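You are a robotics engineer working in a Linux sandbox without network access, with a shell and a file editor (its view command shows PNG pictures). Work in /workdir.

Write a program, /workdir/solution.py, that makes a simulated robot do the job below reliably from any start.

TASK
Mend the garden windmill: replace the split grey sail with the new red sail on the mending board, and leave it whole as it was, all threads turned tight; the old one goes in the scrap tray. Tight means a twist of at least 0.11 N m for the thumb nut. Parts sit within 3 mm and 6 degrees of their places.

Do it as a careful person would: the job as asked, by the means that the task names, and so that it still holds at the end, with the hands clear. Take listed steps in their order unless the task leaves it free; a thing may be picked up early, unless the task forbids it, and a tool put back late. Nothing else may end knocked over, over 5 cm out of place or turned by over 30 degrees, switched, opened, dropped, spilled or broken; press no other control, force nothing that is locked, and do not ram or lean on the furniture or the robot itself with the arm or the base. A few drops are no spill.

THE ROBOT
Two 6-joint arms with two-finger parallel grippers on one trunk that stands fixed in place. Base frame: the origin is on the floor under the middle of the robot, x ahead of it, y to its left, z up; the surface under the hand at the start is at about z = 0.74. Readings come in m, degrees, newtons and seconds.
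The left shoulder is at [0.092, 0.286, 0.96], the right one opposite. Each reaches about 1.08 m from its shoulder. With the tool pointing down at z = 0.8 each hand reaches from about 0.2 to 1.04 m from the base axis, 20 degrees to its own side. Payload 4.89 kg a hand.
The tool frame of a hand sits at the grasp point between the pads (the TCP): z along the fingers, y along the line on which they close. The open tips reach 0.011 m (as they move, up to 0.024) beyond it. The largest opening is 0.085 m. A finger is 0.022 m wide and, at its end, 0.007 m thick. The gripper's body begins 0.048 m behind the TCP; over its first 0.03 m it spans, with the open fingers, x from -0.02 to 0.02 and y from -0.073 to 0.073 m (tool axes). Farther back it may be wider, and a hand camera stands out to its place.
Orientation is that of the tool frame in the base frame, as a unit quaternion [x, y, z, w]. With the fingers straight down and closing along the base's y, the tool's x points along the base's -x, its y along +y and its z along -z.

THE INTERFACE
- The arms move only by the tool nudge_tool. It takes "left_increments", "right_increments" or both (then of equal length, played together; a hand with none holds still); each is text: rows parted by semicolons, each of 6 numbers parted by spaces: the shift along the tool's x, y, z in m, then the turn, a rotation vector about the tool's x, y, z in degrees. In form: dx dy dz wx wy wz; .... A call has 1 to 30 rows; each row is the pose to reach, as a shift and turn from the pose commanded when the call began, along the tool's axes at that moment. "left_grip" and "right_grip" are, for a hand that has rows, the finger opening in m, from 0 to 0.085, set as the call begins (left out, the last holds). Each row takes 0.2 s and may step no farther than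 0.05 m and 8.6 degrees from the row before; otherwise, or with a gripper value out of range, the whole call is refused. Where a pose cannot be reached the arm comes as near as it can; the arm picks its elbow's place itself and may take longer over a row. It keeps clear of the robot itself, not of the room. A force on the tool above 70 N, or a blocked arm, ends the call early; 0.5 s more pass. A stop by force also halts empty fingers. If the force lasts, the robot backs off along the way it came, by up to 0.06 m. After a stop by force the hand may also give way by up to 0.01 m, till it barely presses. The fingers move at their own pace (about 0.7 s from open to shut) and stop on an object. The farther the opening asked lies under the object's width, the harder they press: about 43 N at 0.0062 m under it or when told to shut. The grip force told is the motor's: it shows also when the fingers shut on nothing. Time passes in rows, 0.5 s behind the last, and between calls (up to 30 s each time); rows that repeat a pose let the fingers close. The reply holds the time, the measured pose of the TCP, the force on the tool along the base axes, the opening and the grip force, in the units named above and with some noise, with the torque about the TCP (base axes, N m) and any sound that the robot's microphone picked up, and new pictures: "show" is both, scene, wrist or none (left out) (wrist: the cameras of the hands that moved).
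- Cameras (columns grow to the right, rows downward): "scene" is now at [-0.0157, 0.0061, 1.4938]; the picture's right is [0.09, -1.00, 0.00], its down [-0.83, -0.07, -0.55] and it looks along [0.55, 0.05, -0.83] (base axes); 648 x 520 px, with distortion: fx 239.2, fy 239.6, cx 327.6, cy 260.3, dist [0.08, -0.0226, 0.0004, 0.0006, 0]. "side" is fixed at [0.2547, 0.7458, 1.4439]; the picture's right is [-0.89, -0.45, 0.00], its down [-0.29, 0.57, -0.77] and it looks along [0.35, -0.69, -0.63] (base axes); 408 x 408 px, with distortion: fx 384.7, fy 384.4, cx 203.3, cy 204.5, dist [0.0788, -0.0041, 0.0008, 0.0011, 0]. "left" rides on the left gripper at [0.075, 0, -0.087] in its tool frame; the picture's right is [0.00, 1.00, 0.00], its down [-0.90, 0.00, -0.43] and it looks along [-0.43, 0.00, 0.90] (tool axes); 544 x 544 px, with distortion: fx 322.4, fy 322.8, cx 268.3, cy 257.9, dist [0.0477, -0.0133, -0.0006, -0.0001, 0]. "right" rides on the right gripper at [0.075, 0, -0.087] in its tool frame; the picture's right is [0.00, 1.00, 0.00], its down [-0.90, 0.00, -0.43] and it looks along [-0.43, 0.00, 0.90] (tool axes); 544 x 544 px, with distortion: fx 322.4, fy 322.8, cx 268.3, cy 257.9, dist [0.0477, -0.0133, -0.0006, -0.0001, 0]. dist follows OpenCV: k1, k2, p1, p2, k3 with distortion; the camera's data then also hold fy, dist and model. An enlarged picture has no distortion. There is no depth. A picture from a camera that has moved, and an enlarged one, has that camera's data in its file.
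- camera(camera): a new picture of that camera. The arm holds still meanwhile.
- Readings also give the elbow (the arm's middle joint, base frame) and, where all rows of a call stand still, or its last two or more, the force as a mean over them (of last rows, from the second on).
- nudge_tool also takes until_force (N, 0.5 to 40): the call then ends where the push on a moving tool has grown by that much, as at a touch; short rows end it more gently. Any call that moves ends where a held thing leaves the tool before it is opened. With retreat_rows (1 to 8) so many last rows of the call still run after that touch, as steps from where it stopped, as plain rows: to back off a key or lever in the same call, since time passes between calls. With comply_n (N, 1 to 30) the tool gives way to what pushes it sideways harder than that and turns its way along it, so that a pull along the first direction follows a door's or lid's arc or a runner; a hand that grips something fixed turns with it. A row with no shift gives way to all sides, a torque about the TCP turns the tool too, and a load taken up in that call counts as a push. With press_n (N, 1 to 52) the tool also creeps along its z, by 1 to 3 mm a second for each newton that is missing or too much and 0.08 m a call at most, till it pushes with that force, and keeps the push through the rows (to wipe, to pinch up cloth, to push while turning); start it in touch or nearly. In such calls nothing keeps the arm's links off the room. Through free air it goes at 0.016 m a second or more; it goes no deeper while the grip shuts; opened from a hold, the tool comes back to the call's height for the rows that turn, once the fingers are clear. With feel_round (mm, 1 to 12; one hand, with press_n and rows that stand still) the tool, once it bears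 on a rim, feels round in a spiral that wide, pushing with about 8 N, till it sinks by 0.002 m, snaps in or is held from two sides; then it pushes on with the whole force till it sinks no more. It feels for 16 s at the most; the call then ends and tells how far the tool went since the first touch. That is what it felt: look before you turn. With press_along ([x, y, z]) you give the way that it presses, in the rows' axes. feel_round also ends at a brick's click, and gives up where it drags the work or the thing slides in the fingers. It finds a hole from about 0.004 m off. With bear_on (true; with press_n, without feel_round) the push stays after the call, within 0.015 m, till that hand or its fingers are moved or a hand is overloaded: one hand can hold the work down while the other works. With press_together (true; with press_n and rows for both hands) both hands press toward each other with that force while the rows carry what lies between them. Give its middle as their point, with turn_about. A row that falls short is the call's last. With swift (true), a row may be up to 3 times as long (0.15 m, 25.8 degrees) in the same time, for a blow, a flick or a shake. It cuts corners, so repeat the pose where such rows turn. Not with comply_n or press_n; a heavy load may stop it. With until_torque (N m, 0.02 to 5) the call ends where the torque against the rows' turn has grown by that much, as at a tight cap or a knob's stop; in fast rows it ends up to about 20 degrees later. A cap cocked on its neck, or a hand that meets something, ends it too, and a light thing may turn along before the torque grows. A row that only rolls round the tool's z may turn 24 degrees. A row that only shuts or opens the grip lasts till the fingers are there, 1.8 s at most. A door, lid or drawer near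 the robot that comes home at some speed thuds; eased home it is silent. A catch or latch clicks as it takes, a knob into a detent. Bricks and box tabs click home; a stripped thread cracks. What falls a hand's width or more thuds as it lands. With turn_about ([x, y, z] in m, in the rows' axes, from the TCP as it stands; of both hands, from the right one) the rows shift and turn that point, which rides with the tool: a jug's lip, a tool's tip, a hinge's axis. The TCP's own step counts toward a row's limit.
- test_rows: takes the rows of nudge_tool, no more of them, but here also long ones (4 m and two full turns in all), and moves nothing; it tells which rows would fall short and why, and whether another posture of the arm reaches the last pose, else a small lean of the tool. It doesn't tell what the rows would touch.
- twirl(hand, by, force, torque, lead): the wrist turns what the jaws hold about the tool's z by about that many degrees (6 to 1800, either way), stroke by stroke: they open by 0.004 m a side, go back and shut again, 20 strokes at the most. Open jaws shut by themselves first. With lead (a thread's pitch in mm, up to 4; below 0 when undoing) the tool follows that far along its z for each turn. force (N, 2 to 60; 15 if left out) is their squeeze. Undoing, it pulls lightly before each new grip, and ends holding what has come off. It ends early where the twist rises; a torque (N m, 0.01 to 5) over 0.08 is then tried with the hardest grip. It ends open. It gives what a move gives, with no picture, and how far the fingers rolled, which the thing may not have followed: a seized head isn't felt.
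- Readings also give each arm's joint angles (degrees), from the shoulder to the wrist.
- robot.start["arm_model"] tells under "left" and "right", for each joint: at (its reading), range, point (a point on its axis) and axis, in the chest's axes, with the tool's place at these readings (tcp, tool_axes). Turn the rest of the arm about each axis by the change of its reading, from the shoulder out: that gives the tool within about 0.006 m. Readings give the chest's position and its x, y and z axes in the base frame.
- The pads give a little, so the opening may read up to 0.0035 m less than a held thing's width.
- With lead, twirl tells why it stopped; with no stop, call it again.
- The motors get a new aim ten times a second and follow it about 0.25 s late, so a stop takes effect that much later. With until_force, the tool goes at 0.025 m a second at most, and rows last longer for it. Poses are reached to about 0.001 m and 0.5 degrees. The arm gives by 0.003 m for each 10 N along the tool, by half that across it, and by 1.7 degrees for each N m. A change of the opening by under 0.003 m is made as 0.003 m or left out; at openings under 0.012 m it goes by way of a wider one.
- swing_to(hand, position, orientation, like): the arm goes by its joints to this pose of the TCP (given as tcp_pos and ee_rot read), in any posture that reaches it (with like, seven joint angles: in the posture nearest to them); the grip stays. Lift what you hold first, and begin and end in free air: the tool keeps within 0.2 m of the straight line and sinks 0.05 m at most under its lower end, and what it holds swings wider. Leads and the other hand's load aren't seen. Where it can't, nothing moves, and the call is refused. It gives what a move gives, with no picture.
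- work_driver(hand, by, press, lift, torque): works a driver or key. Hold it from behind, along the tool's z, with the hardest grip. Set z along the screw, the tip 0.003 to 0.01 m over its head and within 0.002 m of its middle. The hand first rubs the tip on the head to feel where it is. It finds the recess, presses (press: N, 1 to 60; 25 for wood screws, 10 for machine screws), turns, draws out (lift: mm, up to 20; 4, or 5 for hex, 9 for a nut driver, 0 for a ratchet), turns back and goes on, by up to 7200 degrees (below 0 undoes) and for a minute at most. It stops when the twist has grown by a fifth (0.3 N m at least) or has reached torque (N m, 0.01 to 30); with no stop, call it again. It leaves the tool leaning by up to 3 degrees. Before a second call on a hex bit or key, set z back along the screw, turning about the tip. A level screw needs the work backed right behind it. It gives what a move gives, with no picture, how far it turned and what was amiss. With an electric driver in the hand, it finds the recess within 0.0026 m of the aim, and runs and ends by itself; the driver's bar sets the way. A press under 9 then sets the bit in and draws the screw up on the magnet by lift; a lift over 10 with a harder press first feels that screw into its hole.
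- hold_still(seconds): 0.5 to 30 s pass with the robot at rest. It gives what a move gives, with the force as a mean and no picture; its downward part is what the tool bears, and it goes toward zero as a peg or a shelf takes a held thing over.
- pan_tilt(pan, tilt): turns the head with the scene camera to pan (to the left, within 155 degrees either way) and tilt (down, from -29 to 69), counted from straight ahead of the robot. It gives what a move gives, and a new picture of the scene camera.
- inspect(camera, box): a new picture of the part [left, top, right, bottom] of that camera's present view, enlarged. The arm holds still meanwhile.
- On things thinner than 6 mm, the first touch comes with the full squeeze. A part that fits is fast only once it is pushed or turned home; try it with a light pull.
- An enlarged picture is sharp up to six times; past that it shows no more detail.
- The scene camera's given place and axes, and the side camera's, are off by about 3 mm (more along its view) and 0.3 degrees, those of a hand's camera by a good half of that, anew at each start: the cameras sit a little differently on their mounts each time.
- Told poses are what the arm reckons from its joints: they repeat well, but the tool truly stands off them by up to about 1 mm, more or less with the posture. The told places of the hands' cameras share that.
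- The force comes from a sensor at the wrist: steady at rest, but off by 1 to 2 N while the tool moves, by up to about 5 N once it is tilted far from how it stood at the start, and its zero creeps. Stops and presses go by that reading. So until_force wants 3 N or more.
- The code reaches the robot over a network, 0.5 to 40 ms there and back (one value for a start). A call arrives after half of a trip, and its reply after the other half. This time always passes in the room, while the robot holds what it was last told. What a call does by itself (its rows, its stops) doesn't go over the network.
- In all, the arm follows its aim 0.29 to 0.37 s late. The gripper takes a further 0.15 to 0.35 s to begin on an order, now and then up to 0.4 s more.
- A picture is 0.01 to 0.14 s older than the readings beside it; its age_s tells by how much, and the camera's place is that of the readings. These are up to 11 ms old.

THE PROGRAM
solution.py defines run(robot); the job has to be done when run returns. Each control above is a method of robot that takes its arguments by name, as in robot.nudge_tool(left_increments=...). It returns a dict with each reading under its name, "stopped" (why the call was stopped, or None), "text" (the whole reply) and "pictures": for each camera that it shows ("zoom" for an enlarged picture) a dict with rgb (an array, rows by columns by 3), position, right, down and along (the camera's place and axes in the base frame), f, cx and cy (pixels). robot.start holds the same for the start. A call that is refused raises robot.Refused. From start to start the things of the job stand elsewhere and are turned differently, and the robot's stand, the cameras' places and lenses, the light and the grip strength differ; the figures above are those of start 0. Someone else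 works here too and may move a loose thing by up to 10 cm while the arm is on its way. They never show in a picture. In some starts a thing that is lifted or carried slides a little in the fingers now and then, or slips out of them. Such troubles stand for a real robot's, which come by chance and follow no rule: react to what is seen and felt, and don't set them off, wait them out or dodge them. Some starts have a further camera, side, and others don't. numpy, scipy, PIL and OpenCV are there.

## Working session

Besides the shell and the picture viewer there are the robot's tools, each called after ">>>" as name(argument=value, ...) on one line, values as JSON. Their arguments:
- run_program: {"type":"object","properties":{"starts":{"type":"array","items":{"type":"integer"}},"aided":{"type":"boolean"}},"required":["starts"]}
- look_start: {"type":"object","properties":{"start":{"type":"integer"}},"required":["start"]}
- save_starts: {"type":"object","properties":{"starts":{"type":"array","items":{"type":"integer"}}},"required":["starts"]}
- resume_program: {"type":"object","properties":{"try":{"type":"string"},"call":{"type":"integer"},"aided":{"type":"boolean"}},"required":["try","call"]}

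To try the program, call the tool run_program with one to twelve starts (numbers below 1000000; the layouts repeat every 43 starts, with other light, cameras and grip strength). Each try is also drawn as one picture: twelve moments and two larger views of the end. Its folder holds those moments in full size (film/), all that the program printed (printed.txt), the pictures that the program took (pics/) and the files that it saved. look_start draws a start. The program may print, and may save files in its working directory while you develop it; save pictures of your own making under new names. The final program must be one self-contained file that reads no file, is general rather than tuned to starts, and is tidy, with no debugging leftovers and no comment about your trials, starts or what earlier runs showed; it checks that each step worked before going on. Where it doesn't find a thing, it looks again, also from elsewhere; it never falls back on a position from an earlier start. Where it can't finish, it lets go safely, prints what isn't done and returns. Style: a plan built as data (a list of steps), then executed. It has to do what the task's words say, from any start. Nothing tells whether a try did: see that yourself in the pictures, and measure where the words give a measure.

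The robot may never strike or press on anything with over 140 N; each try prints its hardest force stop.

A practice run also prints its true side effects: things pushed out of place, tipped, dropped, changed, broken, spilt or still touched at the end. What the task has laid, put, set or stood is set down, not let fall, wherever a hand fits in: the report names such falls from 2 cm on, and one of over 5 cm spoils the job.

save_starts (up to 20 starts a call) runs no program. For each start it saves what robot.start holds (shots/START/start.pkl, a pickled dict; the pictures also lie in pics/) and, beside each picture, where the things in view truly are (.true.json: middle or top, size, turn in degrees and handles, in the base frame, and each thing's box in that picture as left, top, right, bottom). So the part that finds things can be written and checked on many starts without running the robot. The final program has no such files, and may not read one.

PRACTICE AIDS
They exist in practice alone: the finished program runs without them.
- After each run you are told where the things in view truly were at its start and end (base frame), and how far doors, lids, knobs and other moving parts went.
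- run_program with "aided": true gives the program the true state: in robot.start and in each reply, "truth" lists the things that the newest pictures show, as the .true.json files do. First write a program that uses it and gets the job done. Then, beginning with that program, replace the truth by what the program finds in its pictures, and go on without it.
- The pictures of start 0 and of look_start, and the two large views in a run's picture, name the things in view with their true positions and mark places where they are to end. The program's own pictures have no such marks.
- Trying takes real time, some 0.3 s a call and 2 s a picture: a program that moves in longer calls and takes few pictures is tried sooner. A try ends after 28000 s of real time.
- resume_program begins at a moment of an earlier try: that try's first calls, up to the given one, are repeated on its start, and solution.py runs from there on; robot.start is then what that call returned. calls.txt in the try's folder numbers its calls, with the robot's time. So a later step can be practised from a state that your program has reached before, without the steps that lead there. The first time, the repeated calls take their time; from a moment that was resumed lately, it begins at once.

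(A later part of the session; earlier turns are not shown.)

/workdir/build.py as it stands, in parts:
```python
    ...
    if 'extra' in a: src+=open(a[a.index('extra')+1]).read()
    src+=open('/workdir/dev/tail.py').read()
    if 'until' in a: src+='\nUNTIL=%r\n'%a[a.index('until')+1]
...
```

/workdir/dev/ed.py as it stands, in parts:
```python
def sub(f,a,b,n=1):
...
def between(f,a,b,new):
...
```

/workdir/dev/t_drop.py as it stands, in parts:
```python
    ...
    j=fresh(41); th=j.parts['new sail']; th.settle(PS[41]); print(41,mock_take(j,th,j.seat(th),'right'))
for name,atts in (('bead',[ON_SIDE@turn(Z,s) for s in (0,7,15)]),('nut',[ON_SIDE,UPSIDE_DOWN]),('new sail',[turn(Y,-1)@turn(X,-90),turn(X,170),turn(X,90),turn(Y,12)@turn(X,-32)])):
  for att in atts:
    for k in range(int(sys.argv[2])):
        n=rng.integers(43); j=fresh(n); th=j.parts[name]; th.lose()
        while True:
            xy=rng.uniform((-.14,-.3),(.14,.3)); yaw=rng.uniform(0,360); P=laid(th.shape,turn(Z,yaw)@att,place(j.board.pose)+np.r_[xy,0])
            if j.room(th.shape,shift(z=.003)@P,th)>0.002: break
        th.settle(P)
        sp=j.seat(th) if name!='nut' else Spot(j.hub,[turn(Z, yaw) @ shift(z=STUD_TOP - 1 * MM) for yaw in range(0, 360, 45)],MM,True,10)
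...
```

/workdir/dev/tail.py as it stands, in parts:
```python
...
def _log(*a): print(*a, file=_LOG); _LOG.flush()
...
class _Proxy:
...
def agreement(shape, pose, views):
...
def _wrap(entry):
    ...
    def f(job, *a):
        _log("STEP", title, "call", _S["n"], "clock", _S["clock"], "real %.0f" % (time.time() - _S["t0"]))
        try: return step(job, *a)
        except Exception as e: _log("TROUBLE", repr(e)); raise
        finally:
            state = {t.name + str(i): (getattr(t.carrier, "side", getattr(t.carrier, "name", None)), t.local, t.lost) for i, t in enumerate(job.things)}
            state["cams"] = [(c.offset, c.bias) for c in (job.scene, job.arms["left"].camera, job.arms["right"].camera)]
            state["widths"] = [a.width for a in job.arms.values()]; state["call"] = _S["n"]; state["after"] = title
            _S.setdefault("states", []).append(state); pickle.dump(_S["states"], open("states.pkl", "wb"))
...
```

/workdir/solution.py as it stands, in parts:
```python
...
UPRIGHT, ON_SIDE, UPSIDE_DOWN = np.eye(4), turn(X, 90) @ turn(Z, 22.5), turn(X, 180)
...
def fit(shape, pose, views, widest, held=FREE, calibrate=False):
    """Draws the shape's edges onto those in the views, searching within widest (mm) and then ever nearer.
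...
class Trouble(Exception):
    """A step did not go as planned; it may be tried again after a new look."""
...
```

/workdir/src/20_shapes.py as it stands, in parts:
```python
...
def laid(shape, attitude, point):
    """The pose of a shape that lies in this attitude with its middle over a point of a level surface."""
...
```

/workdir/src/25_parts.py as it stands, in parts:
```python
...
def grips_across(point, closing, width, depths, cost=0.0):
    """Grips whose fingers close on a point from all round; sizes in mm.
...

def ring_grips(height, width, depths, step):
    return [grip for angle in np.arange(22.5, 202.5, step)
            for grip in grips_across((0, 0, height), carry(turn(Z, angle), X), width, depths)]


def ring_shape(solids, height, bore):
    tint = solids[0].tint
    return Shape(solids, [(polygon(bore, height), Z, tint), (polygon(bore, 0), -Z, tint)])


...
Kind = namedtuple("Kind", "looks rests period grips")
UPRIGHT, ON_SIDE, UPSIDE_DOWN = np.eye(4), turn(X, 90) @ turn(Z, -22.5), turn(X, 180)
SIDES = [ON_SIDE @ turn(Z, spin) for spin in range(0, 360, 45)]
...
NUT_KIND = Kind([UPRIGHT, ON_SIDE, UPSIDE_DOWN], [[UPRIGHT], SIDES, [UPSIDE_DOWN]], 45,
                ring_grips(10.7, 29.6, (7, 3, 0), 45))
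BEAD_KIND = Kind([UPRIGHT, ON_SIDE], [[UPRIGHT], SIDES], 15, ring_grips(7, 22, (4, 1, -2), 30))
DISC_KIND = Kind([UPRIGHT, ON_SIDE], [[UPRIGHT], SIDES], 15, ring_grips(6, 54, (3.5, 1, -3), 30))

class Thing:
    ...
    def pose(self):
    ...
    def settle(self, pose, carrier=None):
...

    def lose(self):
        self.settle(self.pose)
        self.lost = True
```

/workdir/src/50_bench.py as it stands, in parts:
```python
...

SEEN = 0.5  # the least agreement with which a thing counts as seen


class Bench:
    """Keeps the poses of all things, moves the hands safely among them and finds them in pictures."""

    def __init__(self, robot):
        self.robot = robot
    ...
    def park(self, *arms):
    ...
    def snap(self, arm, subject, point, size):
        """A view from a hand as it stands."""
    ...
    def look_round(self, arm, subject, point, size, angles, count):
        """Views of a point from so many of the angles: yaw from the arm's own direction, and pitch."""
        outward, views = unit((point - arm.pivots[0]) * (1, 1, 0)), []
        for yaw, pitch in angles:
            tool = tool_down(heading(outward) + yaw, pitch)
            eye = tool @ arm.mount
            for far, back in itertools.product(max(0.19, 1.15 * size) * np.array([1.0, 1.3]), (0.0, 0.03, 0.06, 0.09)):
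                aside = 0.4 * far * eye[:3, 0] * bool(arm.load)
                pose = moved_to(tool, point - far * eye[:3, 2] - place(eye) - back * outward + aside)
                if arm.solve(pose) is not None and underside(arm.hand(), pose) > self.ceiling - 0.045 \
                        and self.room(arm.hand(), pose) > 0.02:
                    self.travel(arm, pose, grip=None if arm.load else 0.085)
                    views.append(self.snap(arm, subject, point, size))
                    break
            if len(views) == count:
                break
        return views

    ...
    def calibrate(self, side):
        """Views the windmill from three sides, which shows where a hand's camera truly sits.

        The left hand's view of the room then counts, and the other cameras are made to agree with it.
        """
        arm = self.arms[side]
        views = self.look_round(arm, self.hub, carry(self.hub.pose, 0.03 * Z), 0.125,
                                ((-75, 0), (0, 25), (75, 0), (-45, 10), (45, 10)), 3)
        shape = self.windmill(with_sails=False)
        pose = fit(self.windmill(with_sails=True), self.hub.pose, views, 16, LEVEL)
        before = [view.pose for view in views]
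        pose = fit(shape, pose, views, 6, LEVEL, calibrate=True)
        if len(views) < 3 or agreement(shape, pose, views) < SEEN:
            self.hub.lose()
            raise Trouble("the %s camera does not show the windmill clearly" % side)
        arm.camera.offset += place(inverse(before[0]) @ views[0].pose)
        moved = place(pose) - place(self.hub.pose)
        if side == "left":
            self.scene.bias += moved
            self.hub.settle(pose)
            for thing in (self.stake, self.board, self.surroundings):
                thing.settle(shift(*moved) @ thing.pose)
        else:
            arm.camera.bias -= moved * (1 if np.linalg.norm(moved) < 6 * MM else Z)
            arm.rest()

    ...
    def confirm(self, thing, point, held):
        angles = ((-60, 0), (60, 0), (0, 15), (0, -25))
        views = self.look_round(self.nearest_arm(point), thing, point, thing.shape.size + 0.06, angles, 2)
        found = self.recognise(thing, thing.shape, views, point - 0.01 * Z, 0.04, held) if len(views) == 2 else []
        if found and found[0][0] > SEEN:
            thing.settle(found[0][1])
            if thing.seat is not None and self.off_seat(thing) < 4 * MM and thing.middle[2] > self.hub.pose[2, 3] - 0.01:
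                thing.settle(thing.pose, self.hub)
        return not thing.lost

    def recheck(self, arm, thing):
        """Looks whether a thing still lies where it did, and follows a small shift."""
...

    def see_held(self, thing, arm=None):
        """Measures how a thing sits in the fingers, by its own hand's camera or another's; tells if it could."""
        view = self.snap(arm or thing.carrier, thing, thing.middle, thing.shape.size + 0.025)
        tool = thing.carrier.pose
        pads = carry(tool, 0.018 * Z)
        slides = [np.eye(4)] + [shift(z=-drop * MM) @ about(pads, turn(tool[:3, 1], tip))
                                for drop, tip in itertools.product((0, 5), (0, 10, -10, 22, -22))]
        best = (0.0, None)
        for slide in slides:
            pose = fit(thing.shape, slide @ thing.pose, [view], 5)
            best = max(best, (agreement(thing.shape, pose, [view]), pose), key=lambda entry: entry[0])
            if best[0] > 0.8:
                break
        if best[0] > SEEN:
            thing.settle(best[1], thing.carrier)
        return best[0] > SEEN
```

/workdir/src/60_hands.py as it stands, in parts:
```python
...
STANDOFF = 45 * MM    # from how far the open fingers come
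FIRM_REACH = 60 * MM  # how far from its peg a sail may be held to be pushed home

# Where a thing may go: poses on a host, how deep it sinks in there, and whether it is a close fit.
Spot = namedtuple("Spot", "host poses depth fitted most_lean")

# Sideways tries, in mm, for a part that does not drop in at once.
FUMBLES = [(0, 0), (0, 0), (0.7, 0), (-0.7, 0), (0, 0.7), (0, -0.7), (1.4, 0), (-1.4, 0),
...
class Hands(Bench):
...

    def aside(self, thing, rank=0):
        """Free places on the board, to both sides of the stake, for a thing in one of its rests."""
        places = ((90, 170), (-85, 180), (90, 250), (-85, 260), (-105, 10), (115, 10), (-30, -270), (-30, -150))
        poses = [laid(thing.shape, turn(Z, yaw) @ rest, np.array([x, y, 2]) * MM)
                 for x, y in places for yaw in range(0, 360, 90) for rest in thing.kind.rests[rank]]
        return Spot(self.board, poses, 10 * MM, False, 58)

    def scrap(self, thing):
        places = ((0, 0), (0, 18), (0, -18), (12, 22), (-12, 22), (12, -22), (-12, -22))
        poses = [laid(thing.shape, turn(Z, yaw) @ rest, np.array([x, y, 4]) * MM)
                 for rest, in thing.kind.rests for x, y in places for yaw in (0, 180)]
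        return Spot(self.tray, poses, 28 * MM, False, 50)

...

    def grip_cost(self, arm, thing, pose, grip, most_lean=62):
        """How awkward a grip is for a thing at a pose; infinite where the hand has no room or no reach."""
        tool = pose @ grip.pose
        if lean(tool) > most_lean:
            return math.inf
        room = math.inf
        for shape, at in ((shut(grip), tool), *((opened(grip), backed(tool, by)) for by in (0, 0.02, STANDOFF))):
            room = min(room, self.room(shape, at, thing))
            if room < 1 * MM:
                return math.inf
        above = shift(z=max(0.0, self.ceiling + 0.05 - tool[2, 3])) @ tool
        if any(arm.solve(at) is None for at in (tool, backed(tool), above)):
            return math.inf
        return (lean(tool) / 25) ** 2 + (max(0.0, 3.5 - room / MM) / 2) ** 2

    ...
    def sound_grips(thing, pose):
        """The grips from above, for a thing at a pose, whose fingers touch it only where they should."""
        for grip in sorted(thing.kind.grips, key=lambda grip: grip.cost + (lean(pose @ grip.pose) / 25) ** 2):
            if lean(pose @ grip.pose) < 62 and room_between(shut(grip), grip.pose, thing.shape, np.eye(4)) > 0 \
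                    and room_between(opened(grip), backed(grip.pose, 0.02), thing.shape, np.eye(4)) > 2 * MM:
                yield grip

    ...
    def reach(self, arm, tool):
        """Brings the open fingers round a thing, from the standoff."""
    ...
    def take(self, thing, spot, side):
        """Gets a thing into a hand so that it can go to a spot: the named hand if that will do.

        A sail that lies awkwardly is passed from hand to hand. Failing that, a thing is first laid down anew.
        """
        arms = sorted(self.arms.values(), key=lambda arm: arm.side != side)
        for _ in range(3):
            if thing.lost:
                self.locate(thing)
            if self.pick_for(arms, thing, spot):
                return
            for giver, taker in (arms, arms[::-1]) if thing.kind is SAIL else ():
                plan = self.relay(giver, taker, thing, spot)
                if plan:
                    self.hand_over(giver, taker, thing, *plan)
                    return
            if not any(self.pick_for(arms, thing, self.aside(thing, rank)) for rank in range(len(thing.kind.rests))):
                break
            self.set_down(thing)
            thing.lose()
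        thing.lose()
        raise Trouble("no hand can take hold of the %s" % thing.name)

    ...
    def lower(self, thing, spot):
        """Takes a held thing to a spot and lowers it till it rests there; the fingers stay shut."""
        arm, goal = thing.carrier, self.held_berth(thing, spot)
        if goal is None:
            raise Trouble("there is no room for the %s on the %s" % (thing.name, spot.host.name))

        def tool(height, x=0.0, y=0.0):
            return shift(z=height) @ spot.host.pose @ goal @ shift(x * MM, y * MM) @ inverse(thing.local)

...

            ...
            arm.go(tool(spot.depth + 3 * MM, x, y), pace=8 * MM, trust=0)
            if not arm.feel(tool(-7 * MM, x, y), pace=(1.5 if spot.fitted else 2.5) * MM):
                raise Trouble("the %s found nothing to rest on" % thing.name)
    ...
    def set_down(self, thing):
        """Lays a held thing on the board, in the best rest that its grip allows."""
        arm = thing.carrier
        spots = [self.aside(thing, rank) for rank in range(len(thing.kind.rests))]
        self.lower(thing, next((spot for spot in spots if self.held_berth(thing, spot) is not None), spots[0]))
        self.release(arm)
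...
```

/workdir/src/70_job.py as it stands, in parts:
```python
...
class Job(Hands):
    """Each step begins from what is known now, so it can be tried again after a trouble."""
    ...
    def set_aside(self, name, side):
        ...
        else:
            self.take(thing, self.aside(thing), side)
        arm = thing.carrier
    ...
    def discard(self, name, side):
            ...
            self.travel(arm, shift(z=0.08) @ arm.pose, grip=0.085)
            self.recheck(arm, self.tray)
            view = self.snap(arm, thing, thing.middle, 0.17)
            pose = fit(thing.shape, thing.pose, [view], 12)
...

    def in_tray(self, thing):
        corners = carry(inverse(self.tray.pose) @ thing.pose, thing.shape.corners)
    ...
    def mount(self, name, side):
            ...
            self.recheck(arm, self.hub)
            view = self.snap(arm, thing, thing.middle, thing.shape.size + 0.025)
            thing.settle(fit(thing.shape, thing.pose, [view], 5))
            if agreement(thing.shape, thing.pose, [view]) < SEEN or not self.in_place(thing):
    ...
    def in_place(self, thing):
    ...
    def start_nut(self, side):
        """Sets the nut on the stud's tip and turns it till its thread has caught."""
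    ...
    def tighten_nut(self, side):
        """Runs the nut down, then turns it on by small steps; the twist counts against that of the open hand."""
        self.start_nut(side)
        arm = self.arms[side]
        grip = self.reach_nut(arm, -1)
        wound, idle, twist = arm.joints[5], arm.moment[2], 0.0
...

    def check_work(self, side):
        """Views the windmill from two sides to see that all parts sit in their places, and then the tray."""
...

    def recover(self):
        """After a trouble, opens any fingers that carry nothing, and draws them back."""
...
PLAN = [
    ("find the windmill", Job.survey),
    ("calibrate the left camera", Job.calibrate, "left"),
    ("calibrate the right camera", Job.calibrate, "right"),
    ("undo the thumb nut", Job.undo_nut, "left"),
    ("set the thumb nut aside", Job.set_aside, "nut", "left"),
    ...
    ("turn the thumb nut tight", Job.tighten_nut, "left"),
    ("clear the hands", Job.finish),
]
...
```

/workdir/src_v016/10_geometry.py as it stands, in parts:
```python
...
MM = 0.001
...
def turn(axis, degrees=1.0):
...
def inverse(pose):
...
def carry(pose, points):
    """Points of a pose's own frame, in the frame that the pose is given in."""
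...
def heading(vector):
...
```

```bash
cd /workdir && cat > /tmp/e5.py <<'E'
exec(open('/workdir/dev/ed.py').read())
between('25_parts.py','def ring_grips','def ring_shape','''def ring_grips(height, width, depths, step, thickness):
    """Grips on a ring's rim, and for want of those on its faces."""
    across = [grip for angle in np.arange(22.5, 202.5, step)
              for grip in grips_across((0, 0, height), carry(turn(Z, angle), X), width, depths)]
    return across + list(grips_across((0, 0, thickness / 2), Z, thickness, (3,), 2.0))


''')
sub('25_parts.py','(7, 3, 0), 45)','(7, 3, -1, -3.5), 45, 17.2)')
sub('25_parts.py','(4, 1, -2), 30)','(4, 1, -2), 30, 14)')
sub('25_parts.py','(3.5, 1, -3), 30)','(3.5, 1, -3), 30, 12)')
between('60_hands.py','    def aside(','    def scrap(','''    def aside(self, thing, rank=0):
        """Places on the board, other than where a thing is now, for it to lie in one of its rests."""
        here = carry(inverse(self.board.pose), thing.middle)[:2] / MM
        poses = [laid(thing.shape, turn(Z, yaw) @ rest, np.array([x, y, 3]) * MM)
                 for x, y in PLACES if math.dist((x, y), here) > 20
                 for yaw in range(0, 360, 90) for rest in thing.kind.rests[rank]]
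        return Spot(self.board, poses, 10 * MM, False, MOST_LEAN)

''')
sub('60_hands.py','# Sideways tries','''# Free places on the board to both sides of the stake, in mm.
PLACES = [(90, 170), (-85, 180), (90, 250), (-85, 260), (-105, 10), (115, 10), (-30, -270), (-30, -150)]

# Sideways tries''')
sub('60_hands.py','''to be pushed home
''','''to be pushed home
MOST_LEAN = 62        # degrees that the fingers may be from pointing down
''')
sub('60_hands.py','most_lean=62','most_lean=MOST_LEAN')
sub('60_hands.py','grip.pose) < 62','grip.pose) < MOST_LEAN')
sub('60_hands.py','for _ in range(3):','for _ in range(4):')
sub('60_hands.py','tool(-7 * MM, x, y)','tool(-9 * MM, x, y)')
sub('50_bench.py','''            thing.settle(found[0][1])
            if thing.seat''','''            thing.settle(thing.righted(found[0][1]))
            if thing.seat''')
sub('25_parts.py','''    def lose(self):''','''    def righted(self, pose):
        """The same pose; a round thing is spun on its axis till one of its grips closes level."""
        if self.kind not in (BEAD_KIND, DISC_KIND):
            return pose
        return pose @ turn(Z, heading(np.cross(Z, pose[:3, 2]) @ pose[:3, :3]) - 22.5)

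    def lose(self):''')
sub('25_parts.py','if self.kind not in (BEAD_KIND, DISC_KIND):','if self.kind.period > ROUND:')
sub('25_parts.py','SIDES], 15,','SIDES], ROUND,',2)
sub('25_parts.py','UPRIGHT, ON_SIDE, UPSIDE_DOWN = ','ROUND = 15\nUPRIGHT, ON_SIDE, UPSIDE_DOWN = ')
E
python3 /tmp/e5.py; sed -i 's/th=j.parts\[name\]; th.lose()$/th=j.parts[name]; th.local=np.eye(4); th.lose()/; s/        th.settle(P)$/        th.settle(th.righted(P))/; s/for s in (0,7,15)/for s in (0,15)/; s/if j.room(th.shape,shift(z=.003)@P,th)>0.002: break/if j.room(th.shape,shift(z=.003)@P,th)>0.002 and np.linalg.norm(xy)>0.09: break/' dev/t_drop.py
(python3 dev/t_drop.py 0 2 > /tmp/a.txt 2>&1 &  python3 dev/t_drop.py 1 2 > /tmp/b.txt 2>&1; wait); sort /tmp/a.txt /tmp/b.txt | sed 's/  */ /g; s/\.\([] ]\)/\1/g; s/tip //g; s/\[[-0-9 ]*\] w/w/g; s/lean /L/g' | cut -c1-200
```

```text
41 r w49+12 L9; down [-90 7 0] L25; r w18+12 L34 (16s)
bead [ 0 8 90] 11 [131 9] 41 l w22+12 L0; down [-0 22 90] L0; l w22+12 L0; down [-0 22 90] L0; l w22+12 L45 (10s)
bead [ 0 8 90] 21 [134 276] 260 l w22+12 L0; down [-0 22 90] L0; l w22+12 L0; down [-0 22 90] L0; l w22+12 L45 (10s)
bead [ 0 8 90] 3 [ 11 -120] 152 l w22+12 L0; down [-0 22 90] L0; l w22+12 L0; down [-0 22 90] L0; l w22+12 L45 (10s)
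bead [ 0 8 90] 37 [-132 -225] 241 l w22+12 L45 (1s)
bead [ 0 22 90] 20 [ 126 -213] 341 FAIL (5s)
bead [ 0 22 90] 22 [-102 -58] 73 l w22+12 L30; down [0 0 0] L60; l w22+12 L0 (5s)
bead [ 0 22 90] 27 [-130 137] 63 l w22+12 L30; down [0 0 0] L60; l w22+12 L0 (5s)
bead [ 0 22 90] 36 [ -64 -275] 5 l w22+12 L0; down [-0 22 90] L0; l w22+12 L0; down [-0 22 90] L0; l w22+12 L45 (11s)
new sail [ 0 0 170] 1 [110 -46] 212 RELAY r w18 L31 -> [29 0 1] (4s)
new sail [ 0 0 170] 20 [-133 104] 330 RELAY r w18 L18 -> [31 0 1] (5s)
new sail [ 0 0 170] 32 [125 -23] 272 FAIL (15s)
new sail [ 0 0 170] 39 [-98 283] 320 RELAY r w18 L31 -> [29 0 1] (4s)
new sail [ 0 -1 -90] 37 [ 99 216] 315 RELAY l w5 L24 -> [30 0 1] (6s)
new sail [ 0 -1 -90] 42 [-114 48] 107 RELAY r w30 L1 -> [29 0 1] (3s)
new sail [ 0 -1 -90] 8 [ -37 -236] 226 RELAY r w5 L24 -> [30 0 1] (3s)
new sail [ 0 -1 -90] 8 [ 85 278] 54 RELAY l w5 L28 -> [30 0 1] (5s)
new sail [ 0 12 -32] 16 [ -22 -236] 227 r w18+12 L34 (1s)
new sail [ 0 12 -32] 22 [130 37] 93 FAIL (18s)
new sail [ 0 12 -32] 6 [ -29 -296] 94 r w18+12 L31 (1s)
new sail [ 0 12 -32] 6 [-121 -93] 154 r w18+12 L31 (1s)
new sail [ 0 0 90] 16 [ -5 -160] 288 RELAY r w30 L15 -> [37 0 1] (4s)
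new sail [ 0 0 90] 35 [ 61 -290] 272 RELAY r w30 L0 -> [36 0 1] (3s)
new sail [ 0 0 90] 35 [-122 195] 59 RELAY r w30 L15 -> [37 0 1] (3s)
new sail [ 0 0 90] 40 [107 96] 88 RELAY r w30 L30 -> [30 0 1] (2s)
nut [ 0 0 180] 10 [ -75 -268] 145 l w30+12 L30; down [ 0 -22 90] L60; l w30+12 L30; down [90 0 0] L60; l w30+12 L0 (14s)
nut [ 0 0 180] 13 [-97 -29] 286 l w30+12 L30; down [-0 22 90] L60; l w30+12 L30; down [90 0 0] L60; l w30+12 L0 (13s)
nut [ 0 0 180] 15 [-67 203] 183 l w30+12 L30; down [-0 22 90] L60; l w30+12 L30; down [90 0 0] L60; l w30+12 L0 (14s)
nut [ 0 0 180] 2 [ 89 109] 283 l w30+12 L30; down [180 68 -90] L60; l w30+12 L30; down [0 0 0] L60; l w30+12 L0 (13s)
nut [ 0 22 90] 18 [77 67] 330 FAIL (8s)
nut [ 0 22 90] 22 [134 111] 234 l w30+12 L60; down [0 0 0] L30; l w30+12 L0 (4s)
nut [ 0 22 90] 26 [-128 17] 165 l w30+12 L0; down [-0 22 90] L0; l w30+12 L30; down [90 0 0] L60; l w30+12 L0 (8s)
nut [ 0 22 90] 27 [-116 199] 283 l w30+12 L45; down [0 0 0] L45; l w30+12 L0 (7s)
```

```bash
cd /workdir && cat > /tmp/e6.py <<'E'
exec(open('/workdir/dev/ed.py').read())
sub('60_hands.py','''    def aside(self, thing, rank=0):
        """Places on the board, other than where a thing is now, for it to lie in one of its rests."""''','''    def aside(self, thing, attitudes):
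        """Places on the board, other than where a thing is now, for it to lie in one of these attitudes."""''')
sub('60_hands.py','''turn(Z, yaw) @ rest, np.array([x, y, 3])''','''turn(Z, yaw) @ attitude, np.array([x, y, 3])''')
sub('60_hands.py','for rest in thing.kind.rests[rank]]','for attitude in attitudes]')
sub('60_hands.py','self.aside(thing, rank)) for rank in range(len(thing.kind.rests))):','self.aside(thing, rest)) for rest in thing.kind.rests):')
sub('60_hands.py','''        spots = [self.aside(thing, rank) for rank in range(len(thing.kind.rests))]
''','''        spots = [self.aside(thing, rest) for rest in (*thing.kind.rests, [thing.pose])]
''')
sub('50_bench.py','''    def see_held(''','''    def measure(self, arm, thing, widest):
        """Measures a thing that may have sunk or tipped by widest (mm); tells if it could."""
        view = self.snap(arm, thing, thing.middle, thing.shape.size + 0.025)
        pose = fit(thing.shape, thing.pose, [view], widest)
        seen = agreement(thing.shape, pose, [view]) > SEEN
        if seen:
            thing.settle(pose, thing.carrier)
        return seen

    def see_held(''')
sub('50_bench.py','''        views = self.look_round(arm, self.hub, carry(self.hub.pose, 0.03 * Z), 0.125,
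                                ((-75, 0), (0, 25), (75, 0), (-45, 10), (45, 10)), 3)''','''        views = self.look_round(arm, self.hub, carry(self.hub.pose, 0.03 * Z), 0.125, ALL_ROUND, 3)''')
sub('50_bench.py','''counts as seen
''','''counts as seen

# Ways to look at a point: yaw from the arm's own direction, and pitch.
ALL_ROUND = [(-75, 0), (0, 25), (75, 0), (-45, 10), (45, 10)]
TWO_SIDES = [(-60, 0), (60, 0), (0, 15), (0, -25)]
FROM_ABOVE = [(0, 0), (0, -25), (60, 0), (-60, 0)]
''')
sub('50_bench.py','''        angles = ((-60, 0), (60, 0), (0, 15), (0, -25))
''','')
sub('50_bench.py','thing.shape.size + 0.06, angles, 2)','thing.shape.size + 0.06, TWO_SIDES, 2)')
sub('50_bench.py','"""Views of a point from so many of the angles: yaw from the arm\'s own direction, and pitch."""','"""Views of a point from the first so many of the angles that the arm can reach."""')
sub('70_job.py','self.take(thing, self.aside(thing), side)','self.take(thing, self.aside(thing, [UPRIGHT]), side)')
between('70_job.py','''            self.recheck(arm, self.tray)
''','    def in_tray(','''            self.see_in_tray(arm, thing)

    def see_in_tray(self, arm, thing):
        self.recheck(arm, self.tray)
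        if not (self.measure(arm, thing, 12) and self.in_tray(thing)):
            thing.lose()
            raise Trouble("the %s is not to be seen in the tray" % thing.name)

''')
between('70_job.py','''            view = self.snap(arm, thing, thing.middle, thing.shape.size + 0.025)
''','                thing.lose()','''            if not (self.measure(arm, thing, 5) and self.in_place(thing)):
''')
sub('70_job.py','''        self.start_nut(side)
        arm = self.arms[side]
''','''        arm = self.arms[side]
        if self.parts["nut"].carrier is not self.hub:
            self.start_nut(side)
''')
between('70_job.py','    def check_work(','    def recover(','''    def check_windmill(self, side):
        """Goes round the windmill till the parts that show from above are seen in their places."""
        arm, unseen = self.arms[side], [self.parts[name] for name in ("new sail", "disc", "nut")]
        for angles in TWO_SIDES + ALL_ROUND:
            if self.look_round(arm, self.hub, carry(self.hub.pose, (0.03, 0, 0.02)), 0.17, [angles], 1):
                self.recheck(arm, self.hub)
                unseen = [thing for thing in unseen if not (self.measure(arm, thing, 4) and self.in_place(thing))]
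            if not unseen:
                return
        raise Trouble("the %s is not to be seen in its place" % unseen[0].name)

    def check_tray(self, name, side):
        arm, thing = self.arms[side], self.parts[name]
        self.discard(name, side)
        self.look_round(arm, thing, thing.middle, 0.19, FROM_ABOVE, 1)
        self.see_in_tray(arm, thing)

    def clear_hands(self):
        for arm in self.arms.values():
            if arm.load:
                self.set_down(arm.load)
        self.park(*self.arms.values())

''')
between('70_job.py','''    ("clear the hands"''','','''    ("see that the windmill is whole", Job.check_windmill, "left"),
    ("see that the split sail lies in the tray", Job.check_tray, "old sail", "right"),
    ("clear the hands", Job.clear_hands),
]
TRIES = 5


def perform(job, title, step, *details):
    """Carries out one step of the plan, trying again after a trouble; tells whether it worked."""
    for attempt in range(TRIES):
        try:
            if attempt:
                job.recover()
            step(job, *details)
            return True
        except Exception as trouble:
            print("%s: %s" % (title, trouble))
    return False


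def run(robot):
    job = Job(robot)
    for number, entry in enumerate(PLAN):
        if not perform(job, *entry):
            perform(job, "let go", Job.clear_hands)
            print("Not done: " + "; ".join(title for title, *_ in PLAN[number:]))
            return
    print("The windmill is mended.")
''')
s=open('/workdir/dev/tail.py').read()
s=s.replace('except Exception as e: _log("TROUBLE", repr(e)); raise','except Exception as e: _log("TROUBLE", repr(e), "" if isinstance(e, Trouble) else traceback.format_exc()); raise')
open('/workdir/dev/tail.py','w').write(s)
E
python3 /tmp/e6.py; python3 build.py dev; cat > dev/names.py <<'E'
"""undefined global names in solution.py, and long lines"""
import ast,builtins,symtable,glob
src=''.join(open(f).read() for f in sorted(glob.glob('/workdir/src/*.py')))
top=symtable.symtable(src,'s','exec'); known={s.get_name() for s in top.get_symbols() if s.is_assigned() or s.is_imported() or s.is_namespace()}|set(dir(builtins)); used=set()
def walk(t):
    for s in t.get_symbols():
        if s.is_global() and s.is_referenced():
            used.add(s.get_name())
            if s.get_name() not in known: print('undefined',s.get_name(),t.get_name())
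    for c in t.get_children(): walk(c)
walk(top); print('unused',[n for n in known-used-set(dir(builtins))])
tree=ast.parse(src); attrs={n.attr for n in ast.walk(tree) if isinstance(n,ast.Attribute)}
meths={f.name for c in tree.body if isinstance(c,ast.ClassDef) for f in c.body if isinstance(f,ast.FunctionDef)}
print('unused methods',meths-attrs-{'__init__'})
stored={n.attr for n in ast.walk(tree) if isinstance(n,ast.Attribute) and isinstance(n.ctx,ast.Store)}
print('unknown self.',{n.attr for n in ast.walk(tree) if isinstance(n,ast.Attribute) and isinstance(n.value,ast.Name) and n.value.id in('self','Job','job','arm','thing')}-meths-stored)
print('long',[(i+1,len(l)) for i,l in enumerate(src.split('\n')) if len(l)>120], 'lines',src.count('\n'))
E
python3 dev/names.py
```

```text
unused ['run']
unused methods set()
unknown self. set()
long [(301, 122), (322, 121), (461, 123), (866, 121), (889, 123), (1003, 121), (1024, 121), (1174, 131), (1181, 126)] lines 1588
```

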